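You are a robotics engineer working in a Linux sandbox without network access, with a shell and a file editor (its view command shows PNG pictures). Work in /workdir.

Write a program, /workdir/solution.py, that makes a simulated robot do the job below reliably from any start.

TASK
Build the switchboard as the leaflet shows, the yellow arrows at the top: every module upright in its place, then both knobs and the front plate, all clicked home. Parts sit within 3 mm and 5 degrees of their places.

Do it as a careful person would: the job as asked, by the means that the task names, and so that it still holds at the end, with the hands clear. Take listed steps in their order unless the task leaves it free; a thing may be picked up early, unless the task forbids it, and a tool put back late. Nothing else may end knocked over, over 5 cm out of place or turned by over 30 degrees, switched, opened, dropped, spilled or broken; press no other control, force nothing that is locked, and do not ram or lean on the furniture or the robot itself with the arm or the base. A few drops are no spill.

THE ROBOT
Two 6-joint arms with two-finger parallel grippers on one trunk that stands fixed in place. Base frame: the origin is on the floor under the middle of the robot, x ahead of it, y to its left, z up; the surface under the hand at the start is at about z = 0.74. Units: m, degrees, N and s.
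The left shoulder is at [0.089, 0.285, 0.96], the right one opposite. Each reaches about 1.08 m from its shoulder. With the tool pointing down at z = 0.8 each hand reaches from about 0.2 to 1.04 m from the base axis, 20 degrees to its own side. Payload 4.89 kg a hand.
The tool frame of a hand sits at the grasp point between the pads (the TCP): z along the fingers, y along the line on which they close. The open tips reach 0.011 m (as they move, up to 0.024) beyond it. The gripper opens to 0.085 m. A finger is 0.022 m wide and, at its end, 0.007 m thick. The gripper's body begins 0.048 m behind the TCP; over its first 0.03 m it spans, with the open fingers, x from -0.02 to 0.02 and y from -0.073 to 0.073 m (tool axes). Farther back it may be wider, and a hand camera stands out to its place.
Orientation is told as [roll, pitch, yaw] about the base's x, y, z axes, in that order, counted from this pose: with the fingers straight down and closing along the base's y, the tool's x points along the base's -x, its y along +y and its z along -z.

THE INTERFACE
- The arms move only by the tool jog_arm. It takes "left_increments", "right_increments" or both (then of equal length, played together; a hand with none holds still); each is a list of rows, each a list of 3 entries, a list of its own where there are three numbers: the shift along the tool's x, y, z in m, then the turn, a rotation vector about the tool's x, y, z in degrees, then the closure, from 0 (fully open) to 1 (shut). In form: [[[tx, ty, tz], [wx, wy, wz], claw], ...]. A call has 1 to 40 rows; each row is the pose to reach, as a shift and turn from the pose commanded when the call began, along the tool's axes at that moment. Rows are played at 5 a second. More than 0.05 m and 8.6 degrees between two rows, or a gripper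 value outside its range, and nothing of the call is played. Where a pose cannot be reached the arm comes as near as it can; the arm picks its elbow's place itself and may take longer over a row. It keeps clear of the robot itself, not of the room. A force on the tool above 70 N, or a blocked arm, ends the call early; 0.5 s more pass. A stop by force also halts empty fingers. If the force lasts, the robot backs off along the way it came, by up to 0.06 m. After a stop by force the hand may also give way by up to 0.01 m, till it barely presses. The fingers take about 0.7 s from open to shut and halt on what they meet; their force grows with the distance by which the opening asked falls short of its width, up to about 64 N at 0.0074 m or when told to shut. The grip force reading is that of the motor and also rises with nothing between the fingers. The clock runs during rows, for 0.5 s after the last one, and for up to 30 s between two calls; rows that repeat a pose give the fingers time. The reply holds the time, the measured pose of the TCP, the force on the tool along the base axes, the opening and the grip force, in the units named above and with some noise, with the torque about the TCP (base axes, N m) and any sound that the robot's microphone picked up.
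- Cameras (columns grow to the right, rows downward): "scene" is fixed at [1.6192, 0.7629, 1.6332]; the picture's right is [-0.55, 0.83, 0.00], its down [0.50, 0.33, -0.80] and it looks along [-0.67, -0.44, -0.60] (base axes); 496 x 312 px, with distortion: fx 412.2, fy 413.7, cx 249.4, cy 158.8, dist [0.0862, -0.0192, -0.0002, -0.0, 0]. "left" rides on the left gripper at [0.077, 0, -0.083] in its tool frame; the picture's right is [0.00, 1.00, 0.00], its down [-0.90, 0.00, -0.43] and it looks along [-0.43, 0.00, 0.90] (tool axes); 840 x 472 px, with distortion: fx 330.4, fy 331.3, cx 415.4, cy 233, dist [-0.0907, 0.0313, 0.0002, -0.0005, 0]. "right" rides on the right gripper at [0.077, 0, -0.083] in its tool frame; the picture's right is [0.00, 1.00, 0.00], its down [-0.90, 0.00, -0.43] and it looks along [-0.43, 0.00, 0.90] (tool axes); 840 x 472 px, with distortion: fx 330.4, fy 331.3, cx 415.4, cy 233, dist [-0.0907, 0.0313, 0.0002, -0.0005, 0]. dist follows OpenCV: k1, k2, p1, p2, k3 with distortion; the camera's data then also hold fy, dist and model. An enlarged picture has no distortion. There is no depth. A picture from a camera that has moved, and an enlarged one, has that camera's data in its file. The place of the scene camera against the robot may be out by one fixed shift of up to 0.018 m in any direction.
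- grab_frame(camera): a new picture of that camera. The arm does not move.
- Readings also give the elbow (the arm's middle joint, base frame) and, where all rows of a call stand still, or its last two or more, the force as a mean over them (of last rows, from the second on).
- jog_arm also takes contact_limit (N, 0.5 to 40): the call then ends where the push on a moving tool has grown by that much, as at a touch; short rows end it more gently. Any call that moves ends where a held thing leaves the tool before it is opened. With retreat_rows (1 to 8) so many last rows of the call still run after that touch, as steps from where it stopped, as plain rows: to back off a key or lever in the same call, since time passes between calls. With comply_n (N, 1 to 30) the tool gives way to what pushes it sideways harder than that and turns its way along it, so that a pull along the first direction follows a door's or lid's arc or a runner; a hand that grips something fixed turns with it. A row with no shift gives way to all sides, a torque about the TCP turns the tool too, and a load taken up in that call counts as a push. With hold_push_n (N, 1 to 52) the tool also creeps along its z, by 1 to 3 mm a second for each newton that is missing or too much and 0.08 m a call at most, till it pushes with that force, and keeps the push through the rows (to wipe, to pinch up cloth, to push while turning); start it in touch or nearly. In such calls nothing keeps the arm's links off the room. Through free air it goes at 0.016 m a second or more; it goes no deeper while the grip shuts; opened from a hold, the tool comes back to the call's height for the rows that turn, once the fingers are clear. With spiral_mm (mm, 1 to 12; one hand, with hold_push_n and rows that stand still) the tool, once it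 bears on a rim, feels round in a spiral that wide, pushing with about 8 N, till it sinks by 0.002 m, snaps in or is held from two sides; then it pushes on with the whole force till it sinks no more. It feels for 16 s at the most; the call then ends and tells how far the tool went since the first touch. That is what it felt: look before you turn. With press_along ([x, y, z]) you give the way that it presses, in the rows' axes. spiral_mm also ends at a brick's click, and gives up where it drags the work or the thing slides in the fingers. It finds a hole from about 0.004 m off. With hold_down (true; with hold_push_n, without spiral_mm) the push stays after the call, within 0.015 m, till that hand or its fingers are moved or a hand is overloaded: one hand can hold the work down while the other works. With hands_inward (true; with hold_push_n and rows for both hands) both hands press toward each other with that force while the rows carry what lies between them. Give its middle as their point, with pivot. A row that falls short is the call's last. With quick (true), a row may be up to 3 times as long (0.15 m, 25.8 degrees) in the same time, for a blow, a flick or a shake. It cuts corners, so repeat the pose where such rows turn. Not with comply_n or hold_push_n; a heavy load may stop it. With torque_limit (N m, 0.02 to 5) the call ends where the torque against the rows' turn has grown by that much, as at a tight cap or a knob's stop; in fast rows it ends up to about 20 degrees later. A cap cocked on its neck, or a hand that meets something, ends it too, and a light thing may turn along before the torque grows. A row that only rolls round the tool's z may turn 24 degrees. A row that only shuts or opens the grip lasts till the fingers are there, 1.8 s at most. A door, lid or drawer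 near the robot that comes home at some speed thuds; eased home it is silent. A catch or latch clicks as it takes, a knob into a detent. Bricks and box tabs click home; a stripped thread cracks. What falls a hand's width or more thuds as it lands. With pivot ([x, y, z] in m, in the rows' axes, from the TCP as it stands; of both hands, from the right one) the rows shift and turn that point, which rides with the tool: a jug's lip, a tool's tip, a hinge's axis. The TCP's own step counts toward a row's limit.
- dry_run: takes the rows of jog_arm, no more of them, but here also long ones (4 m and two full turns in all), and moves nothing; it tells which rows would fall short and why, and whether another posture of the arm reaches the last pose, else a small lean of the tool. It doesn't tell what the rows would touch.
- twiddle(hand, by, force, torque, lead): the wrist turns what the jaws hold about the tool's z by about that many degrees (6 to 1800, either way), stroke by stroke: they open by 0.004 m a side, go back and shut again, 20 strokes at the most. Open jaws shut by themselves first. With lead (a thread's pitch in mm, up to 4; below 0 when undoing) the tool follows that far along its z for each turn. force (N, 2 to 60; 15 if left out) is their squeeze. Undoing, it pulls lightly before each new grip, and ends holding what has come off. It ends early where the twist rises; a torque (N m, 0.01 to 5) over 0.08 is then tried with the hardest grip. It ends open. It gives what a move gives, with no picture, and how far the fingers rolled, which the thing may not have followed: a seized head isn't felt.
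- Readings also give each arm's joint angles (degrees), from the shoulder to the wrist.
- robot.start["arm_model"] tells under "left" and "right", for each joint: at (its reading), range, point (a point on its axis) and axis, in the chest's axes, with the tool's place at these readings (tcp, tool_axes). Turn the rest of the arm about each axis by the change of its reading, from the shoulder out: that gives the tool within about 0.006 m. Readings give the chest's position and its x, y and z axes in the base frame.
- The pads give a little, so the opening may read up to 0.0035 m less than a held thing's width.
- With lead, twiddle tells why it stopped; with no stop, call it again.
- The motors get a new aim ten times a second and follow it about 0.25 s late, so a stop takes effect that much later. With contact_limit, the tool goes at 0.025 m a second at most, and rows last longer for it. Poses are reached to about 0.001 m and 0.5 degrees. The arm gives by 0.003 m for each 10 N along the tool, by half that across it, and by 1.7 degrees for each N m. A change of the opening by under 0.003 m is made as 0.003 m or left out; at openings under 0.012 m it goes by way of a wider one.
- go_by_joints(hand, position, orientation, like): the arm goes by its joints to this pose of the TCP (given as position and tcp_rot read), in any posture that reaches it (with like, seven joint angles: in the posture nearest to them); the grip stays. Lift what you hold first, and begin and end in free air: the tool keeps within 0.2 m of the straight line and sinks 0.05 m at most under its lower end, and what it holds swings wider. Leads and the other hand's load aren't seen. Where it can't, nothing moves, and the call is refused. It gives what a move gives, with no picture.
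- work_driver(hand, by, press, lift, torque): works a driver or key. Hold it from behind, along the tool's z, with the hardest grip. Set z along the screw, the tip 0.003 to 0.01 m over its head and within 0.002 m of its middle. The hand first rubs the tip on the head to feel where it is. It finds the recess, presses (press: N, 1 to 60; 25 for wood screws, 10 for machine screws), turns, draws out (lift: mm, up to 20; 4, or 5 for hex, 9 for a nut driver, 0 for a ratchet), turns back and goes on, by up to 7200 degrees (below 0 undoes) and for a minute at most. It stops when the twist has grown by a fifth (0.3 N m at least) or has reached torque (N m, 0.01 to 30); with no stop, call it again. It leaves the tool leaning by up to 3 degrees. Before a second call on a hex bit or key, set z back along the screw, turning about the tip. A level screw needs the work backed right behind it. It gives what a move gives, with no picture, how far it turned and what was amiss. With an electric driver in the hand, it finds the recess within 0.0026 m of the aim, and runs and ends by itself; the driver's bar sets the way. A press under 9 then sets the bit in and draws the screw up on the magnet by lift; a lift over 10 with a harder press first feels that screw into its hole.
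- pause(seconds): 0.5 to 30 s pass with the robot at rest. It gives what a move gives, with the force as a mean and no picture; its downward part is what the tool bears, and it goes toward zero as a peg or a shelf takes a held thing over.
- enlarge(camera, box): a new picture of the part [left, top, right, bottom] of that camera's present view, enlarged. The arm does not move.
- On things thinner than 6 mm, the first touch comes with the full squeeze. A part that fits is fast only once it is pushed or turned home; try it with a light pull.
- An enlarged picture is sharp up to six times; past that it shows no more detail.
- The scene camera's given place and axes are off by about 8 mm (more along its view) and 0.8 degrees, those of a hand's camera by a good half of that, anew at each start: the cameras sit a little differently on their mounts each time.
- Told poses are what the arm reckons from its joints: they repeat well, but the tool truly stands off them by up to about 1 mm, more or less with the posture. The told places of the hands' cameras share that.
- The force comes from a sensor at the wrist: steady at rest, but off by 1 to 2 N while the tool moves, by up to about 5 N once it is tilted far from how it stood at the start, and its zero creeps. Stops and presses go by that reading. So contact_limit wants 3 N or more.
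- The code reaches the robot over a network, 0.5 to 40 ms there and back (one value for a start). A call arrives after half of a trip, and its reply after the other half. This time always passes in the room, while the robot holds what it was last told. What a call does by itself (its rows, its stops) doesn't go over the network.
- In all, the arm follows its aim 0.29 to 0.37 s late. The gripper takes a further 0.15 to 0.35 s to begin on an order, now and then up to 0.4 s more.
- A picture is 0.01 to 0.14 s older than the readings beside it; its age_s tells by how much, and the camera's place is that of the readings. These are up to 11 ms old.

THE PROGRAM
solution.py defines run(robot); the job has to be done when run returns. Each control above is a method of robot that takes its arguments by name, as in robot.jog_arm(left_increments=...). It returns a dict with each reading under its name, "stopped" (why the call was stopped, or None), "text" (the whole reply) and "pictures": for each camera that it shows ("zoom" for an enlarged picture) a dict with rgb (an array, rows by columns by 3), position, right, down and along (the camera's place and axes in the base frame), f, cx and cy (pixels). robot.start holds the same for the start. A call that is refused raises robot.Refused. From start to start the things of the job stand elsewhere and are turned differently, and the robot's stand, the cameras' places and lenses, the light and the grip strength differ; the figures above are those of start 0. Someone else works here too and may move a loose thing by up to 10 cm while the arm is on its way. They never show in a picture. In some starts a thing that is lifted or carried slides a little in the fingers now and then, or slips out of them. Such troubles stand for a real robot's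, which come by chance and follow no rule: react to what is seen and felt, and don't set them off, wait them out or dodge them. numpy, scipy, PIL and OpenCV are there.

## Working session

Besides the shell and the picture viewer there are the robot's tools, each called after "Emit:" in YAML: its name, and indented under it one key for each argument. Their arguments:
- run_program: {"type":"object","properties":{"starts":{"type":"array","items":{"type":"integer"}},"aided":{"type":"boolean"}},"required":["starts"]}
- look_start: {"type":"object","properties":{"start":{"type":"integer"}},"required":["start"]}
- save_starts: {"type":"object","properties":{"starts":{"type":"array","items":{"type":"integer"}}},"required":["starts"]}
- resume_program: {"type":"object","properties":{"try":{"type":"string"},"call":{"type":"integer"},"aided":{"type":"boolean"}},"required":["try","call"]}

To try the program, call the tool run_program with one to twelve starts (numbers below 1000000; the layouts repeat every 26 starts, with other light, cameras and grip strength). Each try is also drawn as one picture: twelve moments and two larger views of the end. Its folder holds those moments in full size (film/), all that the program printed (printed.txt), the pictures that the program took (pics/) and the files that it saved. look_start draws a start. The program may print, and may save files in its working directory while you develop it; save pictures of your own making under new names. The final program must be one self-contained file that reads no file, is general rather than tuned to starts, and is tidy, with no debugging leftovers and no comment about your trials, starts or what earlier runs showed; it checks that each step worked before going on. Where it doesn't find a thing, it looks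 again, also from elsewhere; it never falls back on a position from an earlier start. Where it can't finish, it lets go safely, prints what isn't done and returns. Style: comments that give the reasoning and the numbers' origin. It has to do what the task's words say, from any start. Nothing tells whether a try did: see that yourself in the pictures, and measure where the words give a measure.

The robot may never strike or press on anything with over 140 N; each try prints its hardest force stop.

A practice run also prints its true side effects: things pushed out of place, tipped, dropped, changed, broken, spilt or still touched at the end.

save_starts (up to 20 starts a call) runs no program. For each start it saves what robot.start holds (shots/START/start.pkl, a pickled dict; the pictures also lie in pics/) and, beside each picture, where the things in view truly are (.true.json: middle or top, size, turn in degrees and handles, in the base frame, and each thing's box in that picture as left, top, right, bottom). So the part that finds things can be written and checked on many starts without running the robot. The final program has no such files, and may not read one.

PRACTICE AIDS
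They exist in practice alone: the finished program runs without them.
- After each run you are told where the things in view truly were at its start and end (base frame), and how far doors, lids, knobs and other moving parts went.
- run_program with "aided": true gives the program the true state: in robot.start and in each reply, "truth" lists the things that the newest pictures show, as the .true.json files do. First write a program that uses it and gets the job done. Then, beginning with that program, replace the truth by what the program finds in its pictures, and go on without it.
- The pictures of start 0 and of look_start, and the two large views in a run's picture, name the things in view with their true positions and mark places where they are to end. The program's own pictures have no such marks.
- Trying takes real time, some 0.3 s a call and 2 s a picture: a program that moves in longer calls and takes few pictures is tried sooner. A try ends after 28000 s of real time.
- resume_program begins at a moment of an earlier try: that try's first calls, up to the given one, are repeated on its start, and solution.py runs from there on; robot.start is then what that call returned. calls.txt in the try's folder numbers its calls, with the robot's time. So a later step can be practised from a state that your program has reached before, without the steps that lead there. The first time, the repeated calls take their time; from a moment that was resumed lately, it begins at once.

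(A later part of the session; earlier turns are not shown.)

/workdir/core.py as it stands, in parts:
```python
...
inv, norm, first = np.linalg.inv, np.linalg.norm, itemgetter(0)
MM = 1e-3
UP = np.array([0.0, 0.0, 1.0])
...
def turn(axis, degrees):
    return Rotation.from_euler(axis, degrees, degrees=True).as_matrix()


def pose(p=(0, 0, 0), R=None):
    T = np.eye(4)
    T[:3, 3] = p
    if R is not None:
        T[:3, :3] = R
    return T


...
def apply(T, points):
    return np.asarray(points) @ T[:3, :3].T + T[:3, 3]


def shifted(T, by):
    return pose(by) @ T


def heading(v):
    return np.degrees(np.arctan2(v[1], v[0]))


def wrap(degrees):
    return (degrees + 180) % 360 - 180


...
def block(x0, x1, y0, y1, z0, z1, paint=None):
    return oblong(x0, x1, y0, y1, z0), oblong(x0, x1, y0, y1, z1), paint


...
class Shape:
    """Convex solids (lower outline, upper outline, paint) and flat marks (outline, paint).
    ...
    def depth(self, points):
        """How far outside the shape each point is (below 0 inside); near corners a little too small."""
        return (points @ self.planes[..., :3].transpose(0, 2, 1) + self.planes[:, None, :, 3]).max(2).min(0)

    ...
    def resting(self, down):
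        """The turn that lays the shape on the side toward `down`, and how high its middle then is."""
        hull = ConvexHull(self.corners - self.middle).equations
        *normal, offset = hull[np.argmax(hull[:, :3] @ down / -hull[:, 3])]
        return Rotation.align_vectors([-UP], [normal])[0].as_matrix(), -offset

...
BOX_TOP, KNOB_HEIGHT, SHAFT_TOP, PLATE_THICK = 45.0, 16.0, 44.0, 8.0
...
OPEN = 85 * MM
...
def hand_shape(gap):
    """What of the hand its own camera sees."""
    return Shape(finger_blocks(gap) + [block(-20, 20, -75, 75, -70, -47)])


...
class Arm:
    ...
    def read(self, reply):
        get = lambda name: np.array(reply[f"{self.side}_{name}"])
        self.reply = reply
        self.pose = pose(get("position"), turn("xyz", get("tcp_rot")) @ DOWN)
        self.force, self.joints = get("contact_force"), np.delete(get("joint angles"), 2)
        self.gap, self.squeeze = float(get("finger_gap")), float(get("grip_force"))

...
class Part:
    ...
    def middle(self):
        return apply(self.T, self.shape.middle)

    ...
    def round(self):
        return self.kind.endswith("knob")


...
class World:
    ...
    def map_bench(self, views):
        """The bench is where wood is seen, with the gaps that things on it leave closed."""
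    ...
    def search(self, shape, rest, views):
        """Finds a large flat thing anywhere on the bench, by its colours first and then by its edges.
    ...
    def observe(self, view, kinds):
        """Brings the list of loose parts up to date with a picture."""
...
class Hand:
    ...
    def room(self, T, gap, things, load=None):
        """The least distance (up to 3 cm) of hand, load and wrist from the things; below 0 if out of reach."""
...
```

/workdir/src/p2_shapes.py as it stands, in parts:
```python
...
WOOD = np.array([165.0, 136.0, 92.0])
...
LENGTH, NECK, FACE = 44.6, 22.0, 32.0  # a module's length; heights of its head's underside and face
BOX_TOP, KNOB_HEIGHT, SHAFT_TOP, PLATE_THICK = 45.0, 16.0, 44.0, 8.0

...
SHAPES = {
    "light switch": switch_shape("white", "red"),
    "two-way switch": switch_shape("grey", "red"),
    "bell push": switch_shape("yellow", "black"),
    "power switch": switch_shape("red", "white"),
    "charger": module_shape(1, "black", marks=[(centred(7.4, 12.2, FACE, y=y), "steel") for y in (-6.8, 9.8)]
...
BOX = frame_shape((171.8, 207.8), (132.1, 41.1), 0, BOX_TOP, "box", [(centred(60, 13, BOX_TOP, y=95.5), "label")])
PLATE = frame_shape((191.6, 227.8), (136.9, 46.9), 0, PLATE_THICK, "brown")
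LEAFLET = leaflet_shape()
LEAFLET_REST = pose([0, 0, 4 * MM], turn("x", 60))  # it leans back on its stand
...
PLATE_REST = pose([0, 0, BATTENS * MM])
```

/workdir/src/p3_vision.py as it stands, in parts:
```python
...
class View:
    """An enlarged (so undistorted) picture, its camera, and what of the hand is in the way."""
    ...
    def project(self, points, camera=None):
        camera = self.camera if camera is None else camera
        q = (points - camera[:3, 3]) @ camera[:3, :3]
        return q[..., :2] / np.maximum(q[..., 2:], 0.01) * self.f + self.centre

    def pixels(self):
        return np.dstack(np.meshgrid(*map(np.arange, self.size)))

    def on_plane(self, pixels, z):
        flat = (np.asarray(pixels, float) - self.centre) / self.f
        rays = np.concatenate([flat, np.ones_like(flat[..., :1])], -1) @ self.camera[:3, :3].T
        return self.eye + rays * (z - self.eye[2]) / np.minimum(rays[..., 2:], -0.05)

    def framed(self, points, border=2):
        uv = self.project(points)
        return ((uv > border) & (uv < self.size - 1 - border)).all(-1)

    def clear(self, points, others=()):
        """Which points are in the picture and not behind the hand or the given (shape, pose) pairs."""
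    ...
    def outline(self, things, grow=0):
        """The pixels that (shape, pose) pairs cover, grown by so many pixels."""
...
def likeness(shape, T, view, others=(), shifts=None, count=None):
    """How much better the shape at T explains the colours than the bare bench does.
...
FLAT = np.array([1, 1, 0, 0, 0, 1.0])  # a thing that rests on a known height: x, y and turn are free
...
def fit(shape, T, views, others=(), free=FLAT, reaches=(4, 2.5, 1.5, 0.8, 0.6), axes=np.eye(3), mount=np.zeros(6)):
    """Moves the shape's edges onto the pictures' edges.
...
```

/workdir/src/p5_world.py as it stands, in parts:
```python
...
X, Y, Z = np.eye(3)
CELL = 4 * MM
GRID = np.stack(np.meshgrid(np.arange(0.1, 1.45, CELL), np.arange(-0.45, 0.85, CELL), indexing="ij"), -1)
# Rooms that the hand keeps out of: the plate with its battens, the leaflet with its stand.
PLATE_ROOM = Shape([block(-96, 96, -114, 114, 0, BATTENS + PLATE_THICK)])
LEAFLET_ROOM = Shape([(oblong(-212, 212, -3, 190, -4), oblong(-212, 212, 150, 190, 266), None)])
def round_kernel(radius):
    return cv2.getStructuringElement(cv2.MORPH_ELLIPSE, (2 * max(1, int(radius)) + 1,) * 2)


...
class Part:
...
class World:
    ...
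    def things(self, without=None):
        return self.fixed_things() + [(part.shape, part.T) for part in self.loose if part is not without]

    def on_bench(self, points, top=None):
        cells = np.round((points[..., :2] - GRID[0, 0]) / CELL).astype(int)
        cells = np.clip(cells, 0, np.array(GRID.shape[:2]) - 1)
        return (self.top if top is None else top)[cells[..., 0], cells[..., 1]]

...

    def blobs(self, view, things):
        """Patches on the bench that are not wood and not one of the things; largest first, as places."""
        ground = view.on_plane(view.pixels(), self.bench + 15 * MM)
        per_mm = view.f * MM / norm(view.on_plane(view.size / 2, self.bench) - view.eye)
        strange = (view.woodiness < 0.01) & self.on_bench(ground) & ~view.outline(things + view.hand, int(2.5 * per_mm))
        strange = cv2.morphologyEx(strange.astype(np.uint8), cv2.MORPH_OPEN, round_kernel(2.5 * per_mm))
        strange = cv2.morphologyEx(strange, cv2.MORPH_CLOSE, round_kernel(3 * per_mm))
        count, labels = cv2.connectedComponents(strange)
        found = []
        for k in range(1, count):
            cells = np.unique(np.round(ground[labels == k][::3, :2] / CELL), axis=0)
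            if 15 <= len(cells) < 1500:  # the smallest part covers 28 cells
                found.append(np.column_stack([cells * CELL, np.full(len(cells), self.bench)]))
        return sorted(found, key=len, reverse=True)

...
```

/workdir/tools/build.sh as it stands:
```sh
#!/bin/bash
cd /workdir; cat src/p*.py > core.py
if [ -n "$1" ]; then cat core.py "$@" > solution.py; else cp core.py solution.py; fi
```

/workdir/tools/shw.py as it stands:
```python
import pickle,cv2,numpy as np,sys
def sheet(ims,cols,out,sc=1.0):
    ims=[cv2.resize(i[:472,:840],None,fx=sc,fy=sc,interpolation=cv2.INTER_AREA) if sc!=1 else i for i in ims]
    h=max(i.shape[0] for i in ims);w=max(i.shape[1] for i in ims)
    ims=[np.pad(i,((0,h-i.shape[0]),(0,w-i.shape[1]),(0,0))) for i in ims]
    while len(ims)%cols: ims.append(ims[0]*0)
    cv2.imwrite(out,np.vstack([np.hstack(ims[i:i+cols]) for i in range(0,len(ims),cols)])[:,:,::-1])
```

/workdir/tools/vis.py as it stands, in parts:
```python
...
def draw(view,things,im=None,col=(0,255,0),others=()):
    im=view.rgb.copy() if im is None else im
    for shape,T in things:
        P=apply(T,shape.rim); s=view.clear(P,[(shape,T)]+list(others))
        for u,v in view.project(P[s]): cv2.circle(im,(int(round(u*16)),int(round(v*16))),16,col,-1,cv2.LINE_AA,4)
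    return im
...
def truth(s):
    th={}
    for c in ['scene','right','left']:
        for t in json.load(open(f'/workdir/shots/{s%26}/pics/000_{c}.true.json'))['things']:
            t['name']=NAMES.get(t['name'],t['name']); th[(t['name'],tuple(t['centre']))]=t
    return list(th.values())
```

Emit:
run_program:
  starts: [0,11,17,8]

```text
start 0: the program ran to its end; ended at 52 s after 31 calls; force stops 0; side effects: none; picture: runs/010_start0/film.png
truly, at the start (base frame, m): switchboard box middle [0.863, 0.237, 0.763], turned 179.0 degrees; two-way switch middle [0.575, 0.315, 0.758], turned 167.0 degrees; light switch middle [0.716, 0.324, 0.758], turned -165.0 degrees; light switch middle [0.559, 0.22, 0.758], turned -151.0 degrees; light switch middle [0.778, 0.05, 0.758], turned 171.0 degrees; bell push middle [0.31, 0.224, 0.751], turned -45.0 degrees; two-way switch middle [0.495, 0.216, 0.751], turned 34.0 degrees; fan regulator middle [0.677, 0.164, 0.762], turned -84.0 degrees; light switch middle [0.609, 0.008, 0.758], turned -178.0 degrees; light switch middle [0.523, 0.313, 0.758], turned 155.0 degrees; light dimmer middle [0.514, -0.011, 0.762], turned 109.0 degrees; five-pin insert middle [0.645, 0.233, 0.756], turned -92.0 degrees; power switch middle [0.428, 0.244, 0.758], turned -179.0 degrees; phone charger insert middle [0.701, -0.058, 0.75], turned -97.0 degrees; five-pin insert middle [0.371, 0.146, 0.756], turned 64.0 degrees; white fan knob middle [1.024, 0.297, 0.748], turned -63.0 degrees
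truly, at the end (base frame, m): switchboard box middle [0.863, 0.237, 0.763], turned 179.0 degrees; two-way switch middle [0.575, 0.315, 0.758], turned 167.0 degrees; light switch middle [0.716, 0.324, 0.758], turned -165.0 degrees; light switch middle [0.559, 0.22, 0.758], turned -151.0 degrees; light switch middle [0.778, 0.05, 0.758], turned 171.0 degrees; bell push middle [0.31, 0.224, 0.751], turned -45.0 degrees; two-way switch middle [0.495, 0.216, 0.751], turned 34.0 degrees; fan regulator middle [0.677, 0.164, 0.762], turned -84.0 degrees; light switch middle [0.609, 0.008, 0.758], turned -178.0 degrees; light switch middle [0.523, 0.313, 0.758], turned 155.0 degrees; light dimmer middle [0.514, -0.011, 0.762], turned 109.0 degrees; five-pin insert middle [0.645, 0.233, 0.756], turned -92.0 degrees; power switch middle [0.428, 0.244, 0.758], turned -179.0 degrees; phone charger insert middle [0.701, -0.058, 0.75], turned -97.0 degrees; five-pin insert middle [0.371, 0.146, 0.756], turned 64.0 degrees; white fan knob middle [1.024, 0.297, 0.748], turned -63.0 degrees
cal 5 0.9771519659936238 [0.8628 0.2373 0.741 ]
touch 0.7861166691169265 [-0.1  0.2  0.1]
cal 0.9760892667375133 [ 0.0037  0.     -0.0071] [ 0.0907 -0.1097 -0.4021]

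start 11: the program ran to its end; ended at 51 s after 31 calls; force stops 0; side effects: none; picture: runs/010_start11/film.png
truly, at the start (base frame, m): switchboard box middle [0.847, 0.334, 0.763], turned -49.0 degrees; two-way switch middle [0.668, 0.129, 0.758], turned -126.0 degrees; light switch middle [0.706, 0.412, 0.758], turned -125.0 degrees; light switch middle [0.631, 0.046, 0.758], turned -148.0 degrees; light switch middle [0.791, 0.155, 0.751], turned -68.0 degrees; bell push middle [0.749, -0.034, 0.751], turned 76.0 degrees; two-way switch middle [0.566, 0.175, 0.758], turned -135.0 degrees; fan regulator middle [0.459, 0.046, 0.762], turned -41.0 degrees; light switch middle [0.718, 0.185, 0.758], turned -134.0 degrees; light switch middle [0.589, 0.315, 0.758], turned -158.0 degrees; light dimmer middle [0.607, -0.057, 0.762], turned 104.0 degrees; five-pin insert middle [0.399, 0.164, 0.756], turned -178.0 degrees; power switch middle [0.485, 0.119, 0.758], turned -165.0 degrees; phone charger insert middle [0.719, 0.041, 0.75], turned 29.0 degrees; five-pin insert middle [0.639, 0.377, 0.756], turned 48.0 degrees; white fan knob middle [0.851, 0.565, 0.748], turned -133.0 degrees
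truly, at the end (base frame, m): switchboard box middle [0.847, 0.334, 0.763], turned -49.0 degrees; two-way switch middle [0.668, 0.129, 0.758], turned -126.0 degrees; light switch middle [0.706, 0.412, 0.758], turned -125.0 degrees; light switch middle [0.631, 0.046, 0.758], turned -148.0 degrees; light switch middle [0.791, 0.155, 0.751], turned -68.0 degrees; bell push middle [0.749, -0.034, 0.751], turned 76.0 degrees; two-way switch middle [0.566, 0.175, 0.758], turned -135.0 degrees; fan regulator middle [0.459, 0.046, 0.762], turned -41.0 degrees; light switch middle [0.718, 0.185, 0.758], turned -134.0 degrees; light switch middle [0.589, 0.315, 0.758], turned -158.0 degrees; light dimmer middle [0.607, -0.057, 0.762], turned 104.0 degrees; five-pin insert middle [0.399, 0.164, 0.756], turned -178.0 degrees; power switch middle [0.485, 0.119, 0.758], turned -165.0 degrees; phone charger insert middle [0.719, 0.041, 0.75], turned 29.0 degrees; five-pin insert middle [0.639, 0.377, 0.756], turned 48.0 degrees; white fan knob middle [0.851, 0.565, 0.748], turned -133.0 degrees
cal 5 0.9696 [0.8467 0.3339 0.7394]
touch 0.7861166691169265 [ 0.4 -0.7  0.7]
cal 0.9642666666666667 [0.0056 0.0014 0.0055] [-0.1705  0.1391 -0.1724]

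start 17: the program ran to its end; ended at 56 s after 31 calls; force stops 0; side effects: none; picture: runs/010_start17/film.png
truly, at the start (base frame, m): switchboard box middle [0.872, 0.323, 0.763], turned 47.0 degrees; two-way switch middle [0.624, 0.165, 0.758], turned -139.0 degrees; light switch middle [0.609, 0.317, 0.758], turned -156.0 degrees; light switch middle [0.619, 0.08, 0.758], turned -107.0 degrees; light switch middle [0.773, 0.193, 0.758], turned -137.0 degrees; bell push middle [0.707, 0.28, 0.751], turned -121.0 degrees; two-way switch middle [0.521, 0.0, 0.751], turned 25.0 degrees; fan regulator middle [0.738, 0.453, 0.762], turned 143.0 degrees; light switch middle [0.733, 0.08, 0.758], turned -144.0 degrees; light switch middle [0.573, 0.237, 0.758], turned -136.0 degrees; light dimmer middle [0.628, 0.389, 0.762], turned 124.0 degrees; five-pin insert middle [0.416, 0.142, 0.756], turned -76.0 degrees; power switch middle [0.541, 0.117, 0.758], turned -109.0 degrees; phone charger insert middle [0.707, 0.179, 0.75], turned 13.0 degrees; five-pin insert middle [0.7, -0.035, 0.756], turned -153.0 degrees; white fan knob middle [0.823, 0.556, 0.748], turned -163.0 degrees
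truly, at the end (base frame, m): switchboard box middle [0.872, 0.323, 0.763], turned 47.0 degrees; two-way switch middle [0.624, 0.165, 0.758], turned -139.0 degrees; light switch middle [0.609, 0.317, 0.758], turned -156.0 degrees; light switch middle [0.619, 0.08, 0.758], turned -107.0 degrees; light switch middle [0.773, 0.193, 0.758], turned -137.0 degrees; bell push middle [0.707, 0.28, 0.751], turned -121.0 degrees; two-way switch middle [0.521, 0.0, 0.751], turned 25.0 degrees; fan regulator middle [0.738, 0.453, 0.762], turned 143.0 degrees; light switch middle [0.733, 0.08, 0.758], turned -144.0 degrees; light switch middle [0.573, 0.237, 0.758], turned -136.0 degrees; light dimmer middle [0.628, 0.389, 0.762], turned 124.0 degrees; five-pin insert middle [0.416, 0.142, 0.756], turned -76.0 degrees; power switch middle [0.541, 0.117, 0.758], turned -109.0 degrees; phone charger insert middle [0.707, 0.179, 0.75], turned 13.0 degrees; five-pin insert middle [0.7, -0.035, 0.756], turned -153.0 degrees; white fan knob middle [0.823, 0.556, 0.748], turned -163.0 degrees
cal 5 0.9834047109207709 [0.872  0.3228 0.7406]
touch 0.7862166691169264 [ 0.  -0.5  0.4]
cal 0.984475374732334 [-0.0009  0.0047  0.0013] [-0.111   0.5659 -0.6396]

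start 8: the program ran to its end; ended at 52 s after 31 calls; force stops 0; side effects: none; picture: runs/010_start8/film.png
truly, at the start (base frame, m): switchboard box middle [0.84, 0.177, 0.763], turned -175.0 degrees; two-way switch middle [0.525, 0.269, 0.751], turned -6.0 degrees; light switch middle [0.585, 0.288, 0.758], turned 166.0 degrees; light switch middle [0.523, 0.139, 0.758], turned 170.0 degrees; light switch middle [0.695, 0.071, 0.751], turned -129.0 degrees; bell push middle [0.31, 0.232, 0.751], turned -28.0 degrees; two-way switch middle [0.406, 0.089, 0.758], turned 174.0 degrees; fan regulator middle [0.405, 0.331, 0.762], turned -115.0 degrees; light switch middle [0.575, 0.191, 0.758], turned 170.0 degrees; light switch middle [0.531, 0.351, 0.758], turned 175.0 degrees; light dimmer middle [0.765, 0.356, 0.762], turned 45.0 degrees; five-pin insert middle [0.603, 0.381, 0.756], turned -58.0 degrees; power switch middle [0.418, 0.259, 0.758], turned 154.0 degrees; phone charger insert middle [0.653, 0.188, 0.75], turned -125.0 degrees; five-pin insert middle [0.577, -0.03, 0.756], turned -152.0 degrees; white fan knob middle [0.998, 0.377, 0.748], turned 165.0 degrees
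truly, at the end (base frame, m): switchboard box middle [0.84, 0.177, 0.763], turned -175.0 degrees; two-way switch middle [0.525, 0.269, 0.751], turned -6.0 degrees; light switch middle [0.585, 0.288, 0.758], turned 166.0 degrees; light switch middle [0.523, 0.139, 0.758], turned 170.0 degrees; light switch middle [0.695, 0.071, 0.751], turned -129.0 degrees; bell push middle [0.31, 0.232, 0.751], turned -28.0 degrees; two-way switch middle [0.406, 0.089, 0.758], turned 174.0 degrees; fan regulator middle [0.405, 0.331, 0.762], turned -115.0 degrees; light switch middle [0.575, 0.191, 0.758], turned 170.0 degrees; light switch middle [0.531, 0.351, 0.758], turned 175.0 degrees; light dimmer middle [0.765, 0.356, 0.762], turned 45.0 degrees; five-pin insert middle [0.603, 0.381, 0.756], turned -58.0 degrees; power switch middle [0.418, 0.259, 0.758], turned 154.0 degrees; phone charger insert middle [0.653, 0.188, 0.75], turned -125.0 degrees; five-pin insert middle [0.577, -0.03, 0.756], turned -152.0 degrees; white fan knob middle [0.998, 0.377, 0.748], turned 165.0 degrees
cal 5 0.9676180021953897 [0.8401 0.1773 0.7401]
touch 0.7859166691169265 [ 0.4  0.5 -0.1]
cal 0.969264544456641 [-0.003   0.0024  0.0034] [ 0.0353  0.1367 -0.2373]
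```

```bash
cd /workdir; sed -i 's/PLATE_THICK = 45.0,/PLATE_THICK = 46.0,/' src/p2_shapes.py; tools/build.sh; cat >> tools/vis.py <<'EOF'
def load_setup(path):
    S=pickle.load(open(path,'rb'))
    V=[View(d,S['mount'],WOOD,[(hand_shape(OPEN),d['T'])]) for d in S['views']]
    wood=np.median([v.wood for v in V[:7]],0)
    V=[View(d,S['mount'],wood,[(hand_shape(OPEN),d['T'])]) for d in S['views']]
    W=World(); W.map_bench(V[:7]); W.box=S['box'].copy(); W.box[2,3]=0.74
    return W,V,S
def compare(W,s):
    used=set()
    for t in truth(s):
        if t['name'] not in SHAPES: continue
        c=np.array(t['centre']); p=min(W.loose,key=lambda p:norm(p.middle-c)); d=norm(p.middle-c)
        if d>0.015: print('  MISSING',t['name'],c); continue
        used.add(id(p))
        dy=wrap(heading(p.T[:3,1])-90-t['yaw']) if not p.round else 0
        bad=p.kind!=t['name'] or abs(dy)>4 or d>0.003 or p.upright!=(t['tilt']<10)
        if bad or p.quality<1: print('  ','BAD' if bad else 'low',t['name'],p.kind,c,((p.middle-c)*1e3).round(1),round(dy,1),t['tilt'],round(p.quality,2))
    for p in W.loose:
        if id(p) not in used: print('  extra',p.kind,p.middle.round(3),round(p.quality,2))
EOF
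cat > tools/t4.py <<'EOF'
from vis import *
import time
for s in map(int,sys.argv[1:]):
    W,V,S=load_setup(f'/workdir/runs/010_start{s}/S.pkl')
    W.plate=W.search(PLATE,PLATE_REST,V[:7]); d=W.dbg; W.leaflet=W.search(LEAFLET,LEAFLET_REST,V[:7])
    print(s,W.plate[:2,3].round(3),d,W.leaflet[:2,3].round(3),round(heading(W.leaflet[:,0])),W.dbg)
    for v in V[:7]:
        t=time.time(); W.observe(v,list(SHAPES)); print('   view',round(time.time()-t,1),len(W.loose),end='')
    print()
    compare(W,s)
    sheet([draw(v,[(p.shape,p.T) for p in W.loose]+[(BOX,W.box),(PLATE,W.plate@PLATE_REST),(LEAFLET,W.leaflet@LEAFLET_REST)]) for v in V[:8]],2,f'/workdir/view/a{s}.png')
EOF
cd tools; python t4.py 0 11 17 8 | sed 's/np.float64//g'
```

```text
0 [1.086 0.131] [34286, -1358, 34112, (0.88)] [ 0.824 -0.099] 179 [20994, 3742, 3742, (0.77)]
   view 5.5 6   view 3.0 9   view 11.5 14   view 12.6 15   view 10.3 16   view 9.4 16   view 14.4 17
   low two-way switch two-way switch [0.575 0.315 0.758] [-0.1 -0.8 -0.5] -0.4 0 0.84
   low light switch light switch [0.716 0.324 0.758] [ 0.7  0.4 -0.5] 0.7 0 0.87
  extra black knob [1.092 0.277 0.752] 0.97
  extra two-way switch [ 1.338 -0.321  0.762] 0.8
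11 [1.028 0.506] [21708, 813, 21480, (0.92)] [0.969 0.174] -140 [31685, 4114, 3763, (0.72)]
   view 5.1 4   view 4.4 6   view 7.4 13   view 7.8 13   view 12.0 15   view 13.6 17   view 9.6 17
   low power switch power switch [0.485 0.119 0.758] [ 0.5  0.1 -0.5] 1.9 0 0.94
  extra black knob [0.965 0.645 0.748] 0.78
  extra five-pin insert [0.862 0.312 0.761] 0.8
17 [1.029 0.507] [19537, -825, 19504, (0.68)] [1.007 0.199] -123 [33011, 3717, 3574, (0.93)]
   view 5.7 7   view 2.7 7   view 14.9 12   view 15.3 12   view 9.9 14   view 10.2 15   view 14.1 16
   BAD two-way switch two-way switch [0.624 0.165 0.758] [ 3.  -1.  -0.5] 0.2 0 1.29
   low bell push bell push [0.707 0.28  0.751] [-1.7  2.1 -0.5] 0.2 84 0.93
   BAD two-way switch two-way switch [0.521 0.    0.751] [ 0.3 -3.5 -0.5] 0.0 84 1.36
   BAD charger charger [0.707 0.179 0.75 ] [3.6 0.4 0.3] -177.5 84 0.98
  extra black knob [0.971 0.659 0.752] 1.01
8 [1.083 0.182] [27862, -2588, 27735, (0.67)] [ 0.874 -0.013] 170 [33111, 3908, 3908, (0.69)]
   view 7.2 10   view 6.3 11   view 16.6 14   view 16.1 15   view 6.7 15   view 9.9 15   view 15.1 16
   low two-way switch two-way switch [0.525 0.269 0.751] [ 0.5  1.8 -0.5] 3.9 84 0.81
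   low light switch light switch [0.585 0.288 0.758] [ 1.1 -1.  -0.5] 0.9 0 0.96
   low light switch light switch [0.523 0.139 0.758] [ 0.5  1.7 -0.5] 3.4 0 0.91
   low two-way switch two-way switch [0.406 0.089 0.758] [ 1.7  0.4 -0.5] 0.0 0 0.76
   low fan regulator fan regulator [0.405 0.331 0.762] [-0.8 -0.1  0. ] 0.6 0 0.96
   BAD light switch light switch [0.531 0.351 0.758] [-3.7  1.9 -0.5] -0.4 0 1.25
   BAD five-pin insert five-pin insert [ 0.577 -0.03   0.756] [-0.1 -3.2  0. ] 0.6 0 1.38
  extra two-way switch [ 1.333 -0.265  0.762] 0.88
```

```bash
cd /workdir; ls src; wc -l src/*; sed -n '/^class Part/,/^class World/p' src/p5_world.py
```

```text
p1_base.py
p2_shapes.py
p3_vision.py
p4_arm.py
p5_world.py
p6_job.py
   67 src/p1_base.py
  207 src/p2_shapes.py
  195 src/p3_vision.py
  152 src/p4_arm.py
  214 src/p5_world.py
  165 src/p6_job.py
 1000 total
class Part:
    def __init__(self, kind, T):
        self.kind, self.shape, self.T = kind, SHAPES[kind], T
        self.quality = 0.0

    @property
    def middle(self):
        return apply(self.T, self.shape.middle)

    @property
    def upright(self):
        return self.T[2, 2] > 0.97

    @property
    def round(self):
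        return self.kind.endswith("knob")


RESTS = {(kind, side): shape.resting(down) for kind, shape in SHAPES.items()
         for side, down in {"foot": -Z, "side": X, "end": Y, "face": Z + 0.3 * Y}.items()}


def rested(kind, side, yaw, place):
    """The pose of a part that lies on that side, with its middle over `place` (which has the ground's height)."""
    R, height = RESTS[kind, side]
    return pose(place + height * UP, turn("z", yaw) @ R) @ pose(-SHAPES[kind].middle)


def judge(part, view, others, reaches=(4, 2.5, 1.5, 0.8)):
    """Fits a resting part to the picture. Returns the evidence for it, and notes its quality."""
    part.T, share = fit(part.shape, part.T, [view], others, FLAT * [1, 1, 1, 1, 1, not (part.round and part.upright)],
                        reaches)
    evidence, area = likeness(part.shape, part.T, view, others)
    part.quality = min(evidence / max(area, 150) / 1.5, share / 0.65)  # 1 and more is a sure match
    return evidence + 2.0 * area * (share - 0.65)


def face_right(part, view, others):
    """Of the turns that leave a module's outline the same, keeps the one that its marks bear out."""
    step = 180 if part.shape.high[0] < 15 * MM else 90
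    turns = [part.T @ pose(R=turn("z", a)) for a in range(0, 360, step)]
    part.T = max(turns, key=lambda T: likeness(part.shape, T, view, others)[0])


def recognise(view, places, others, kinds, sides):
    """The part and pose that best explain the picture, with its middle over one of the places."""
    start, tries = places.mean(0), []
    for kind in kinds:
        for side in sides:
            span = 1 if kind.endswith("knob") and side in ("foot", "face") else 180 if side in ("foot", "face") else 360
            found = []
            for yaw in range(0, span, 15):
                T = rested(kind, side, yaw, start)
                evidence, _ = likeness(SHAPES[kind], T, view, shifts=places - start, count=110)
                found.append((evidence.max(), kind, shifted(T, places[evidence.argmax()] - start)))
            found.sort(key=first, reverse=True)
            tries += found[:3]
    tries.sort(key=first, reverse=True)
    best, best_evidence = None, 0
    for evidence, kind, T in tries[:10]:
        if evidence > 0.45 * tries[0][0] > 0:
            part = Part(kind, T)
            judge(part, view, others, (5, 4, 2.5))
            if not part.round:
                face_right(part, view, others)
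            evidence = judge(part, view, others, (2, 1.2, 0.8))
            if evidence > best_evidence:
                best, best_evidence = part, evidence
    return best


class World:
```

View /workdir/view/a8.png

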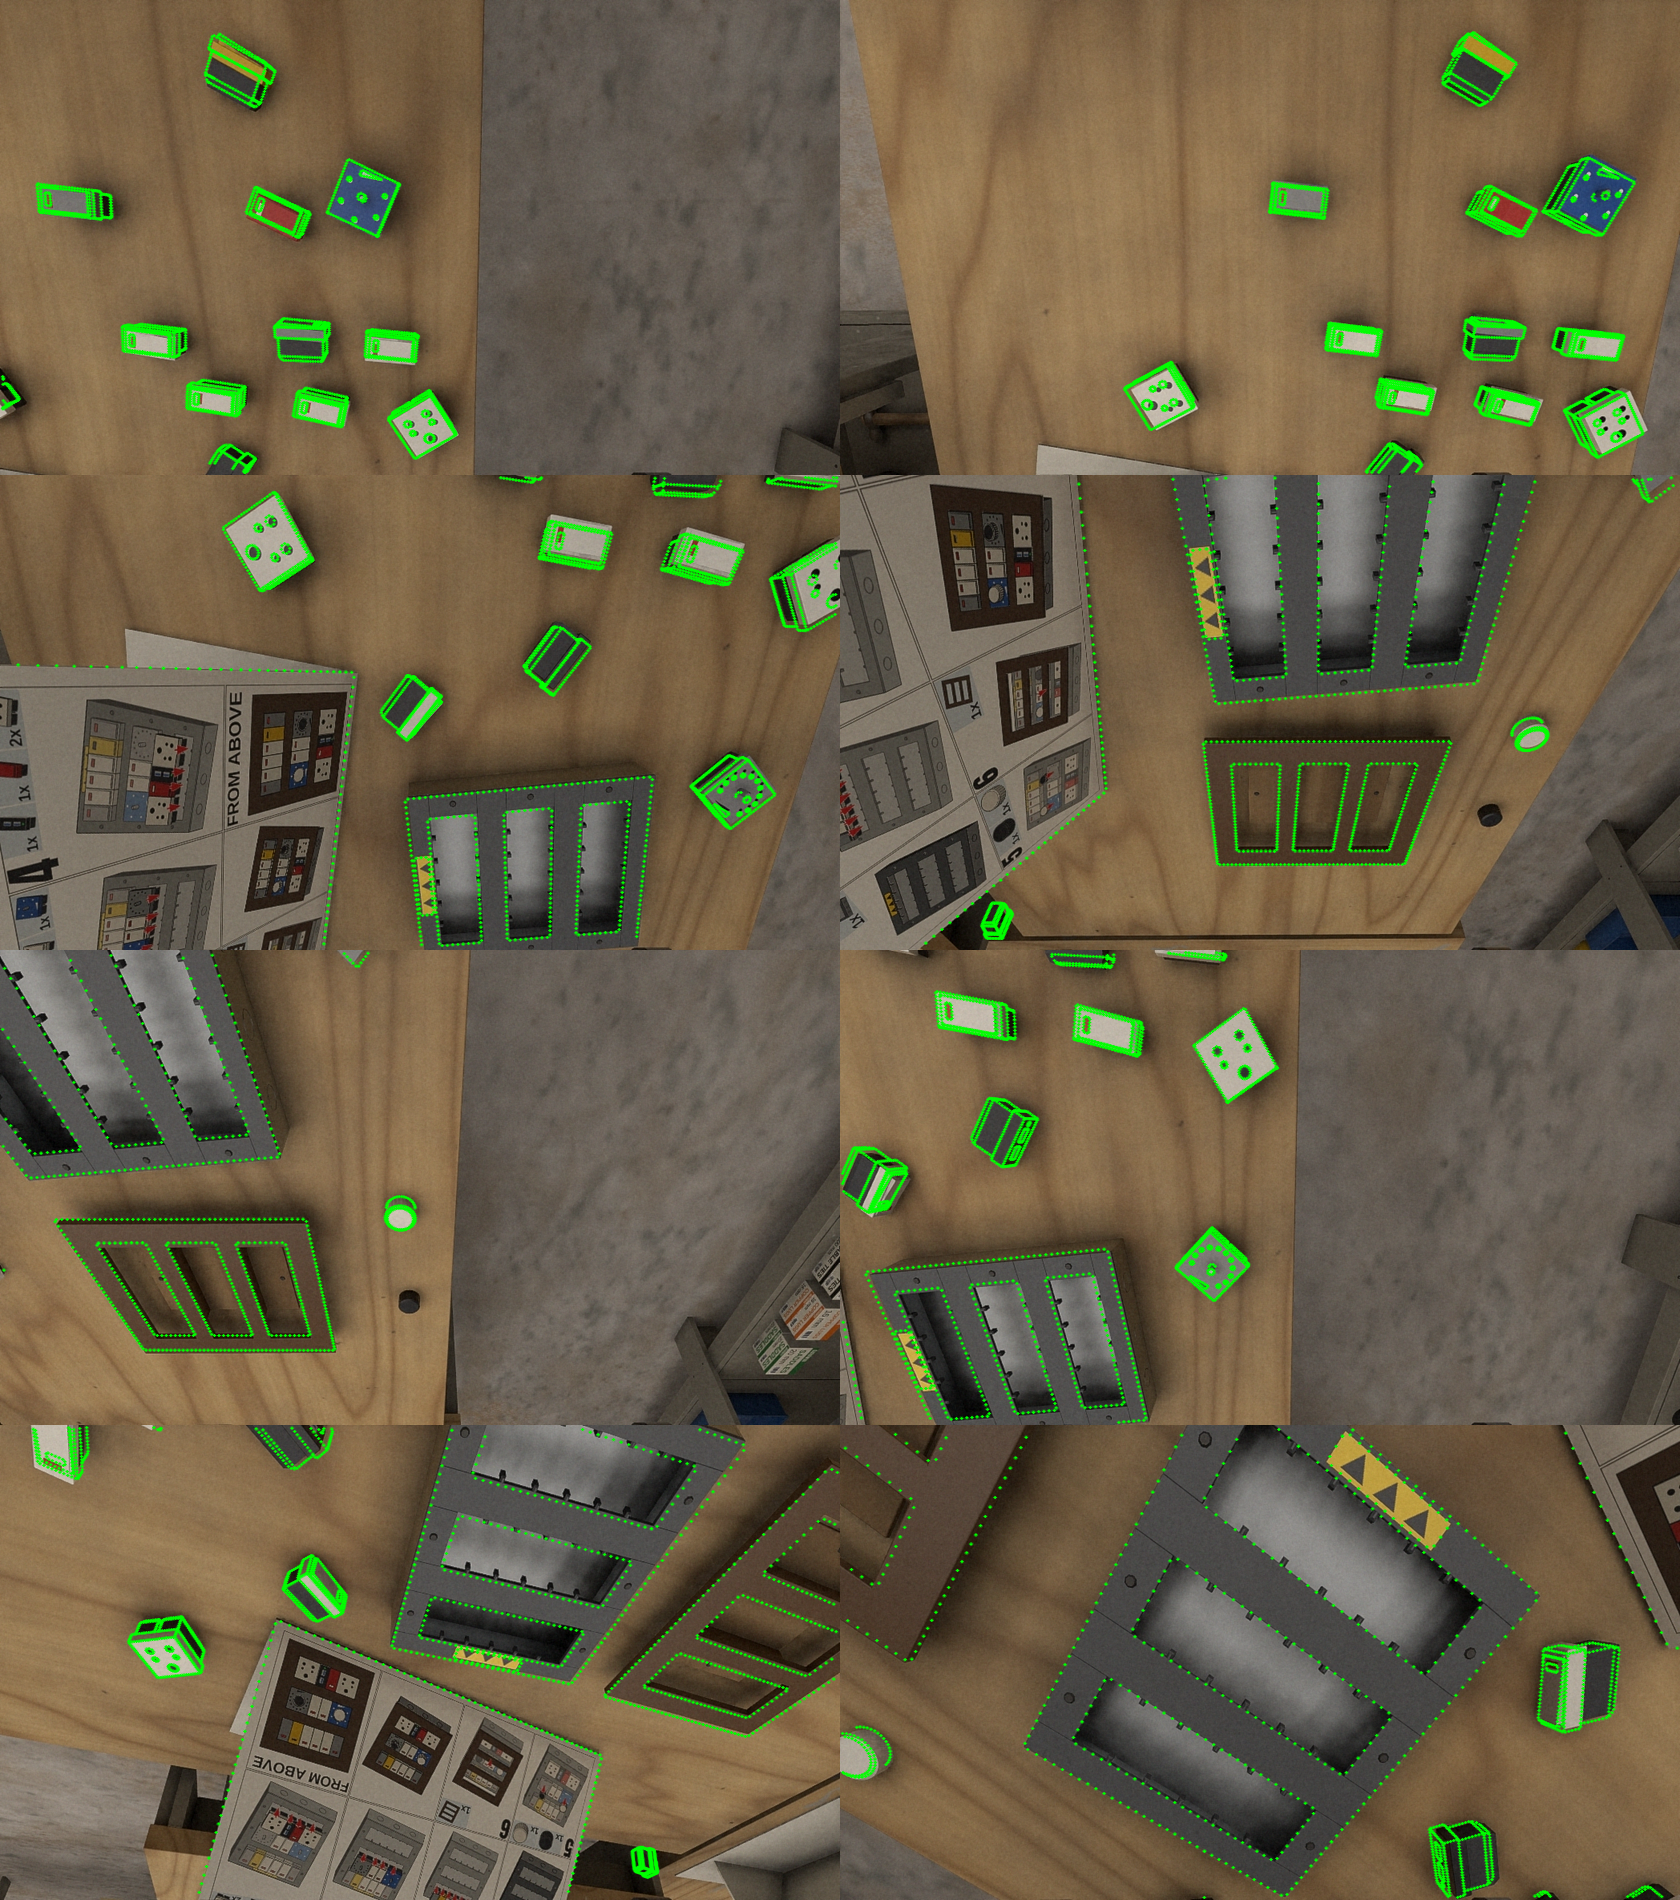

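```bash
cd /workdir; python - <<'EOF'
s=open('src/p5_world.py').read()
i=s.index('class Part:'); j=s.index('class World:')
s=s[:i]+'''class Part:
    def __init__(self, kind, T):
        self.kind, self.shape, self.T = kind, SHAPES[kind], T
        self.match = self.share = 0.0  # colour evidence for each mm^2, and the share of its edges that were seen

    @property
    def middle(self):
        return apply(self.T, self.shape.middle)

    @property
    def upright(self):
        return self.T[2, 2] > 0.97

    @property
    def round(self):
        return self.kind.endswith("knob")


RESTS = {(kind, side): shape.resting(down) for kind, shape in SHAPES.items()
         for side, down in {"foot": -Z, "side": X, "end": Y, "face": Z + 0.3 * Y}.items()}
ALL_RESTS = [rest for rest in RESTS if not (rest[0].endswith("knob") and rest[1] in ("end", "face"))]
USUAL_RESTS = [(kind, side) for kind, side in RESTS if side == "foot" or side == "side" and SHAPES[kind].high[0] < 11.5 * MM]


def rested(kind, side, yaw, place):
    """The pose of a part that lies on that side, with its middle over `place` (which has the ground's height)."""
    R, height = RESTS[kind, side]
    return pose(place + height * UP, turn("z", yaw) @ R) @ pose(-SHAPES[kind].middle)


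def judge(part, view, others, reaches):
    """Fits a resting part to the picture. Returns the evidence for it, and notes how well it matches."""
    free = FLAT * [1, 1, 1, 1, 1, not (part.round and part.upright)]
    part.T, part.share = fit(part.shape, part.T, [view], others, free, reaches)
    evidence, area = likeness(part.shape, part.T, view, others)
    part.match = evidence / max(area, 150)
    return evidence + 2.0 * area * (part.share - 0.65)


def face_right(part, view, others):
    """Of the turns that leave a module's outline the same, keeps the one that its marks bear out."""
    step = 180 if part.shape.high[0] < 15 * MM else 90
    turns = [part.T @ pose(R=turn("z", a)) for a in range(0, 360, step)]
    part.T = max(turns, key=lambda T: likeness(part.shape, T, view, others)[0])


def recognise(view, places, others, rests):
    """The part and pose that best explain the picture, with its middle over one of the places; or None."""
    start, tries = places.mean(0), []
    for kind, side in rests:
        span = 360 if side != "foot" else 1 if kind.endswith("knob") else 180
        found = []
        for yaw in range(0, span, 15):
            T = rested(kind, side, yaw, start)
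            evidence, _ = likeness(SHAPES[kind], T, view, shifts=places - start, count=110)
            found.append((evidence.max(), kind, side, shifted(T, places[evidence.argmax()] - start)))
        tries += sorted(found, key=first, reverse=True)[:3]
    tries.sort(key=first, reverse=True)
    best, best_evidence = None, 0
    for evidence, kind, side, T in tries[:12]:
        if evidence > 0.45 * tries[0][0] > 0:
            part = Part(kind, T)
            judge(part, view, others, (5, 4, 2.5))
            if not part.round:
                face_right(part, view, others)
            evidence = judge(part, view, others, (2, 1.2, 0.8)) * (1 if (kind, side) in USUAL_RESTS else 0.8)
            if evidence > best_evidence and part.match > 0.9 and part.share > 0.3:
                best, best_evidence = part, evidence
    return best


'''+s[j:]
i=s.index('    def blobs(')
s=s[:i]+'''    def blobs(self, view):
        """Patches on the bench, wholly in view, that are neither wood nor a known thing; as places under them."""
        ground = view.on_plane(view.pixels(), self.bench + 15 * MM)
        per_mm = view.f * MM / norm(view.on_plane(view.size / 2, self.bench) - view.eye)
        known = view.outline(self.things() + [(BOX_ROOM, self.box)] + view.hand, int(4 * per_mm))
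        strange = (view.woodiness < 0.01) & self.on_bench(ground) & ~known
        strange &= norm(ground[..., :2] - LEFT_SHOULDER, axis=2) < 1.15  # nothing farther off can be picked up
        strange = cv2.morphologyEx(strange.astype(np.uint8), cv2.MORPH_OPEN, round_kernel(2.5 * per_mm))
        strange = cv2.morphologyEx(strange, cv2.MORPH_CLOSE, round_kernel(3 * per_mm))
        count, labels = cv2.connectedComponents(strange)
        cut = np.concatenate([labels[0], labels[-1], labels[:, 0], labels[:, -1]])
        for k in np.setdiff1d(np.arange(1, count), cut):
            cells = np.unique(np.round(ground[labels == k][::3, :2] / CELL), axis=0)
            if 15 <= len(cells) < 1500:  # the smallest part covers 28 cells
                yield np.column_stack([cells * CELL, np.full(len(cells), self.bench)])

    def in_plain_view(self, part, view, others):
        points = apply(part.T, part.shape.skin[part.shape.order[:60]])
        return view.framed(points, 3).all() and view.clear(points, others).mean() > 0.7

    def admit(self, part, view):
        """Adds a part that was seen well and that takes up no other thing's room."""
        others = self.things()
        if part and self.in_plain_view(part, view, others) and all(
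                shape.depth(apply(inv(T), part.middle[None]))[0] > 6 * MM for shape, T in others + [(BOX_ROOM, self.box)]):
            self.loose.append(part)
            return True
        return False

    def observe(self, view):
        """Brings the list of loose parts up to date with a picture."""
        for part in list(self.loose):
            others = self.things(without=part)
            if self.in_plain_view(part, view, others):
                judge(part, view, others, (4, 3, 2, 1.2, 0.8))
                if part.match < 0.6:
                    self.loose.remove(part)
        tried, more = [], True
        while more:  # parts that touch in the picture make one patch; they are found one after the other
            more = False
            for places in self.blobs(view):
                if not any(np.array_equal(places, t) for t in tried):
                    tried.append(places)
                    more |= any(self.admit(recognise(view, places, self.things(), rests), view)
                                for rests in (USUAL_RESTS, ALL_RESTS))

    def confirm(self, part, view):
        """Makes out afresh, in a close picture, what lies where the part is thought to be. Returns it or None."""
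        self.loose.remove(part)
        places = np.pad(GRID[:5, :5].reshape(-1, 2) - GRID[2, 2], [(0, 0), (0, 1)]) + [*part.middle[:2], self.bench]
        found = recognise(view, places, self.things(), ALL_RESTS)
        return found if self.admit(found, view) else None
'''
s=s.replace('''PLATE_ROOM =''','''BOX_ROOM = Shape([block(-86, 86, -104, 104, 0, BOX_TOP)])
PLATE_ROOM =''').replace("CELL = 4 * MM\n","CELL = 4 * MM\nLEFT_SHOULDER = np.array([0.089, 0.285])\n")
open('src/p5_world.py','w').write(s)
s=open('tools/vis.py').read()
s=s.replace("if bad or p.quality<1:","if bad or p.match<1.1:").replace("round(p.quality,2)","round(p.match,2),round(p.share,2)").replace("d>0.003","d>0.004")
open('tools/vis.py','w').write(s)
s=open('tools/t4.py').read()
s=s.replace("W.observe(v,list(SHAPES))","W.observe(v)")
open('tools/t4.py','w').write(s)
EOF
tools/build.sh; cd tools; python t4.py 0 11 17 8 | sed 's/np.float64//g'
```

```text
0 [1.086 0.131] [34286, -1358, 34112, (0.88)] [ 0.824 -0.099] 179 [20994, 3742, 3742, (0.77)]
   view 2.5 7   view 1.2 9   view 2.5 14   view 2.2 16   view 0.1 16   view 0.2 16   view 1.8 17
  extra black knob [1.092 0.278 0.752] 1.44 0.56
  extra light switch [ 0.56  -0.319  0.762] 1.66 0.32
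11 [1.028 0.506] [21708, 813, 21480, (0.92)] [0.969 0.174] -140 [31685, 4114, 3763, (0.72)]
   view 1.4 4   view 2.0 6   view 2.3 12   view 0.0 12   view 0.4 14   view 1.3 16   view 7.8 19
  extra black knob [0.965 0.645 0.748] 1.18 0.82
  extra white knob [ 0.889 -0.272  0.754] 2.54 0.38
  extra white knob [ 0.91  -0.251  0.754] 2.63 0.38
  extra white knob [ 0.858 -0.288  0.754] 1.66 0.47
17 [1.029 0.507] [19537, -825, 19504, (0.68)] [1.007 0.199] -123 [33011, 3717, 3574, (0.93)]
   view 2.1 6   view 0.6 7   view 2.9 12   view 0.8 12   view 1.0 14   view 1.7 16   view 5.7 18
   low two-way switch two-way switch [0.624 0.165 0.758] [ 0.6 -3.1 -0.5] -0.3 0 0.73 0.55
   BAD light switch light switch [0.619 0.08  0.758] [ 3.5 -2.9 -0.5] -0.2 0 1.83 0.65
   BAD two-way switch two-way switch [0.521 0.    0.751] [ 3.3  2.7 -0.5] 1.9 84 0.82 0.36
   low light switch light switch [0.733 0.08  0.758] [ 2.9  1.4 -0.5] -2.0 0 0.83 0.6
   BAD charger charger [0.707 0.179 0.75 ] [ 1.2 -0.4  0.3] 4.8 84 1.26 0.58
  extra black knob [0.971 0.659 0.752] 1.61 0.63
  extra charger [ 1.    -0.168  0.761] 1.38 0.36
  extra light switch [ 0.772 -0.395  0.762] 1.84 0.39
8 [1.083 0.182] [27862, -2588, 27735, (0.67)] [ 0.874 -0.013] 170 [33111, 3908, 3908, (0.69)]
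   view 3.7 10   view 3.9 12   view 2.0 15   view 1.0 16   view 0.8 16   view 1.5 16   view 4.4 17
   BAD light switch light switch [0.531 0.351 0.758] [-2.   1.7 -0.5] 4.8 0 1.65 0.58
   low five-pin insert five-pin insert [ 0.577 -0.03   0.756] [-2.5  1.7  0. ] -0.0 0 0.82 0.58
  extra white knob [ 0.379 -0.271  0.754] 1.56 0.38
  extra white knob [ 0.533 -0.275  0.754] 2.15 0.39
```

```bash
cd /workdir/tools; cat > t5.py <<'EOF'
from vis import *
import copy
ims=[]
for s in map(int,sys.argv[1:]):
    W,V,S=load_setup(f'/workdir/runs/010_start{s}/S.pkl')
    W.plate=W.search(PLATE,PLATE_REST,V[:7]); W.leaflet=W.search(LEAFLET,LEAFLET_REST,V[:7])
    for v in V[:6]: W.observe(v)
    TR=[t for t in truth(s) if t['name'] in SHAPES]
    for k,v in enumerate(V[:7]):
        out=[]
        for p in W.loose:
            t=min(TR,key=lambda t:norm(p.middle-t['centre']))
            if norm(p.middle-t['centre'])<0.01 and W.in_plain_view(p,v,W.things(p)):
                q=copy.copy(p); judge(q,v,W.things(p),(5,4,3,2,1.2,.8)); out.append((q.middle-t['centre'])[:2]*1e3)
        if out: print(s,k,len(out),np.median(out,0).round(1),np.std(out,0).round(1))
    v=V[4]
    for pl in W.blobs(v): print('blob',pl.mean(0))
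    P={0:(1.092,.278),17:(.971,.659),8:(1.15,.37),11:(.965,.645)}[s]
    if s==8: P=v.on_plane([408,352],0.748)[:2]
    p=Part('black knob',rested('black knob','foot',0,np.array([*P,0.74]))); judge(p,v,[],(6,4,3,2,1)); print(p.middle,p.match,p.share)
    u,w=v.project(p.middle).astype(int); im=np.clip(v.rgb*(WOOD/v.wood),0,255).astype(np.uint8)
    ims+=[cv2.resize(x[w-30:w+30,u-30:u+30],None,fx=6,fy=6,interpolation=cv2.INTER_NEAREST) for x in (im,draw(v,[(p.shape,p.T)],im.copy()))]
    print(im[w-6,u],im[w+3,u])
sheet(ims,4,'/workdir/view/a.png')
EOF
python t5.py 0 17 8 11
```

```text
0 0 7 [0.7 0.4] [0.6 0.6]
0 1 9 [-0.6  0.9] [0.7 0.5]
0 2 8 [-0.7  0.2] [1.  0.5]
0 3 1 [-2.1  0.1] [0. 0.]
0 4 1 [-0.5  0.2] [0. 0.]
0 5 6 [ 0.8 -0.1] [0.6 0.6]
0 6 5 [ 0.1 -0.5] [0.4 0.7]
[1.09575801 0.27635995 0.748     ] 0.8346480430021076 0.8125
[22 16 10] [54 53 51]
17 0 7 [1.2 1.9] [1.4 1.2]
17 1 7 [1.  1.4] [1.9 1. ]
17 2 9 [-0.6  0.5] [2.1 1.5]
17 4 1 [-2.2 -0.7] [0. 0.]
17 5 10 [0.5 0.5] [1.6 1.5]
17 6 6 [ 0.7 -1.7] [1.5 1.5]
[0.97368325 0.66152286 0.748     ] 0.8421964696331308 0.8181818181818182
[28 23 16] [56 55 52]
8 0 10 [1.  1.5] [1.2 1.1]
8 1 11 [-0.8  0.8] [1.4 1.4]
8 2 6 [-1.1 -0.1] [1.8 1.6]
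8 3 1 [-5.2  0.4] [0. 0.]
8 4 1 [-1.2  1.5] [0. 0.]
8 5 5 [ 1.1 -0.3] [1.3 0.8]
8 6 2 [-1.8  0.3] [0.8 1.5]
blob [1.11028571 0.38552381 0.74      ]
[1.11759145 0.3852539  0.748     ] 0.03511705196788707 0.8229166666666666
[28 23 16] [49 49 47]
11 0 4 [ 0.6 -0.3] [0.1 0.2]
11 1 6 [0.1 0.3] [0.5 0.4]
11 2 10 [-0.2 -0. ] [0.6 0.6]
11 4 1 [-1.3 -0.8] [0. 0.]
11 5 8 [ 0.3 -0.1] [0.5 0.6]
11 6 7 [-0.7  0.9] [0.3 0.4]
[0.96463977 0.645277   0.748     ] 1.1737586601090275 0.82
[28 20 14] [57 53 54]
```

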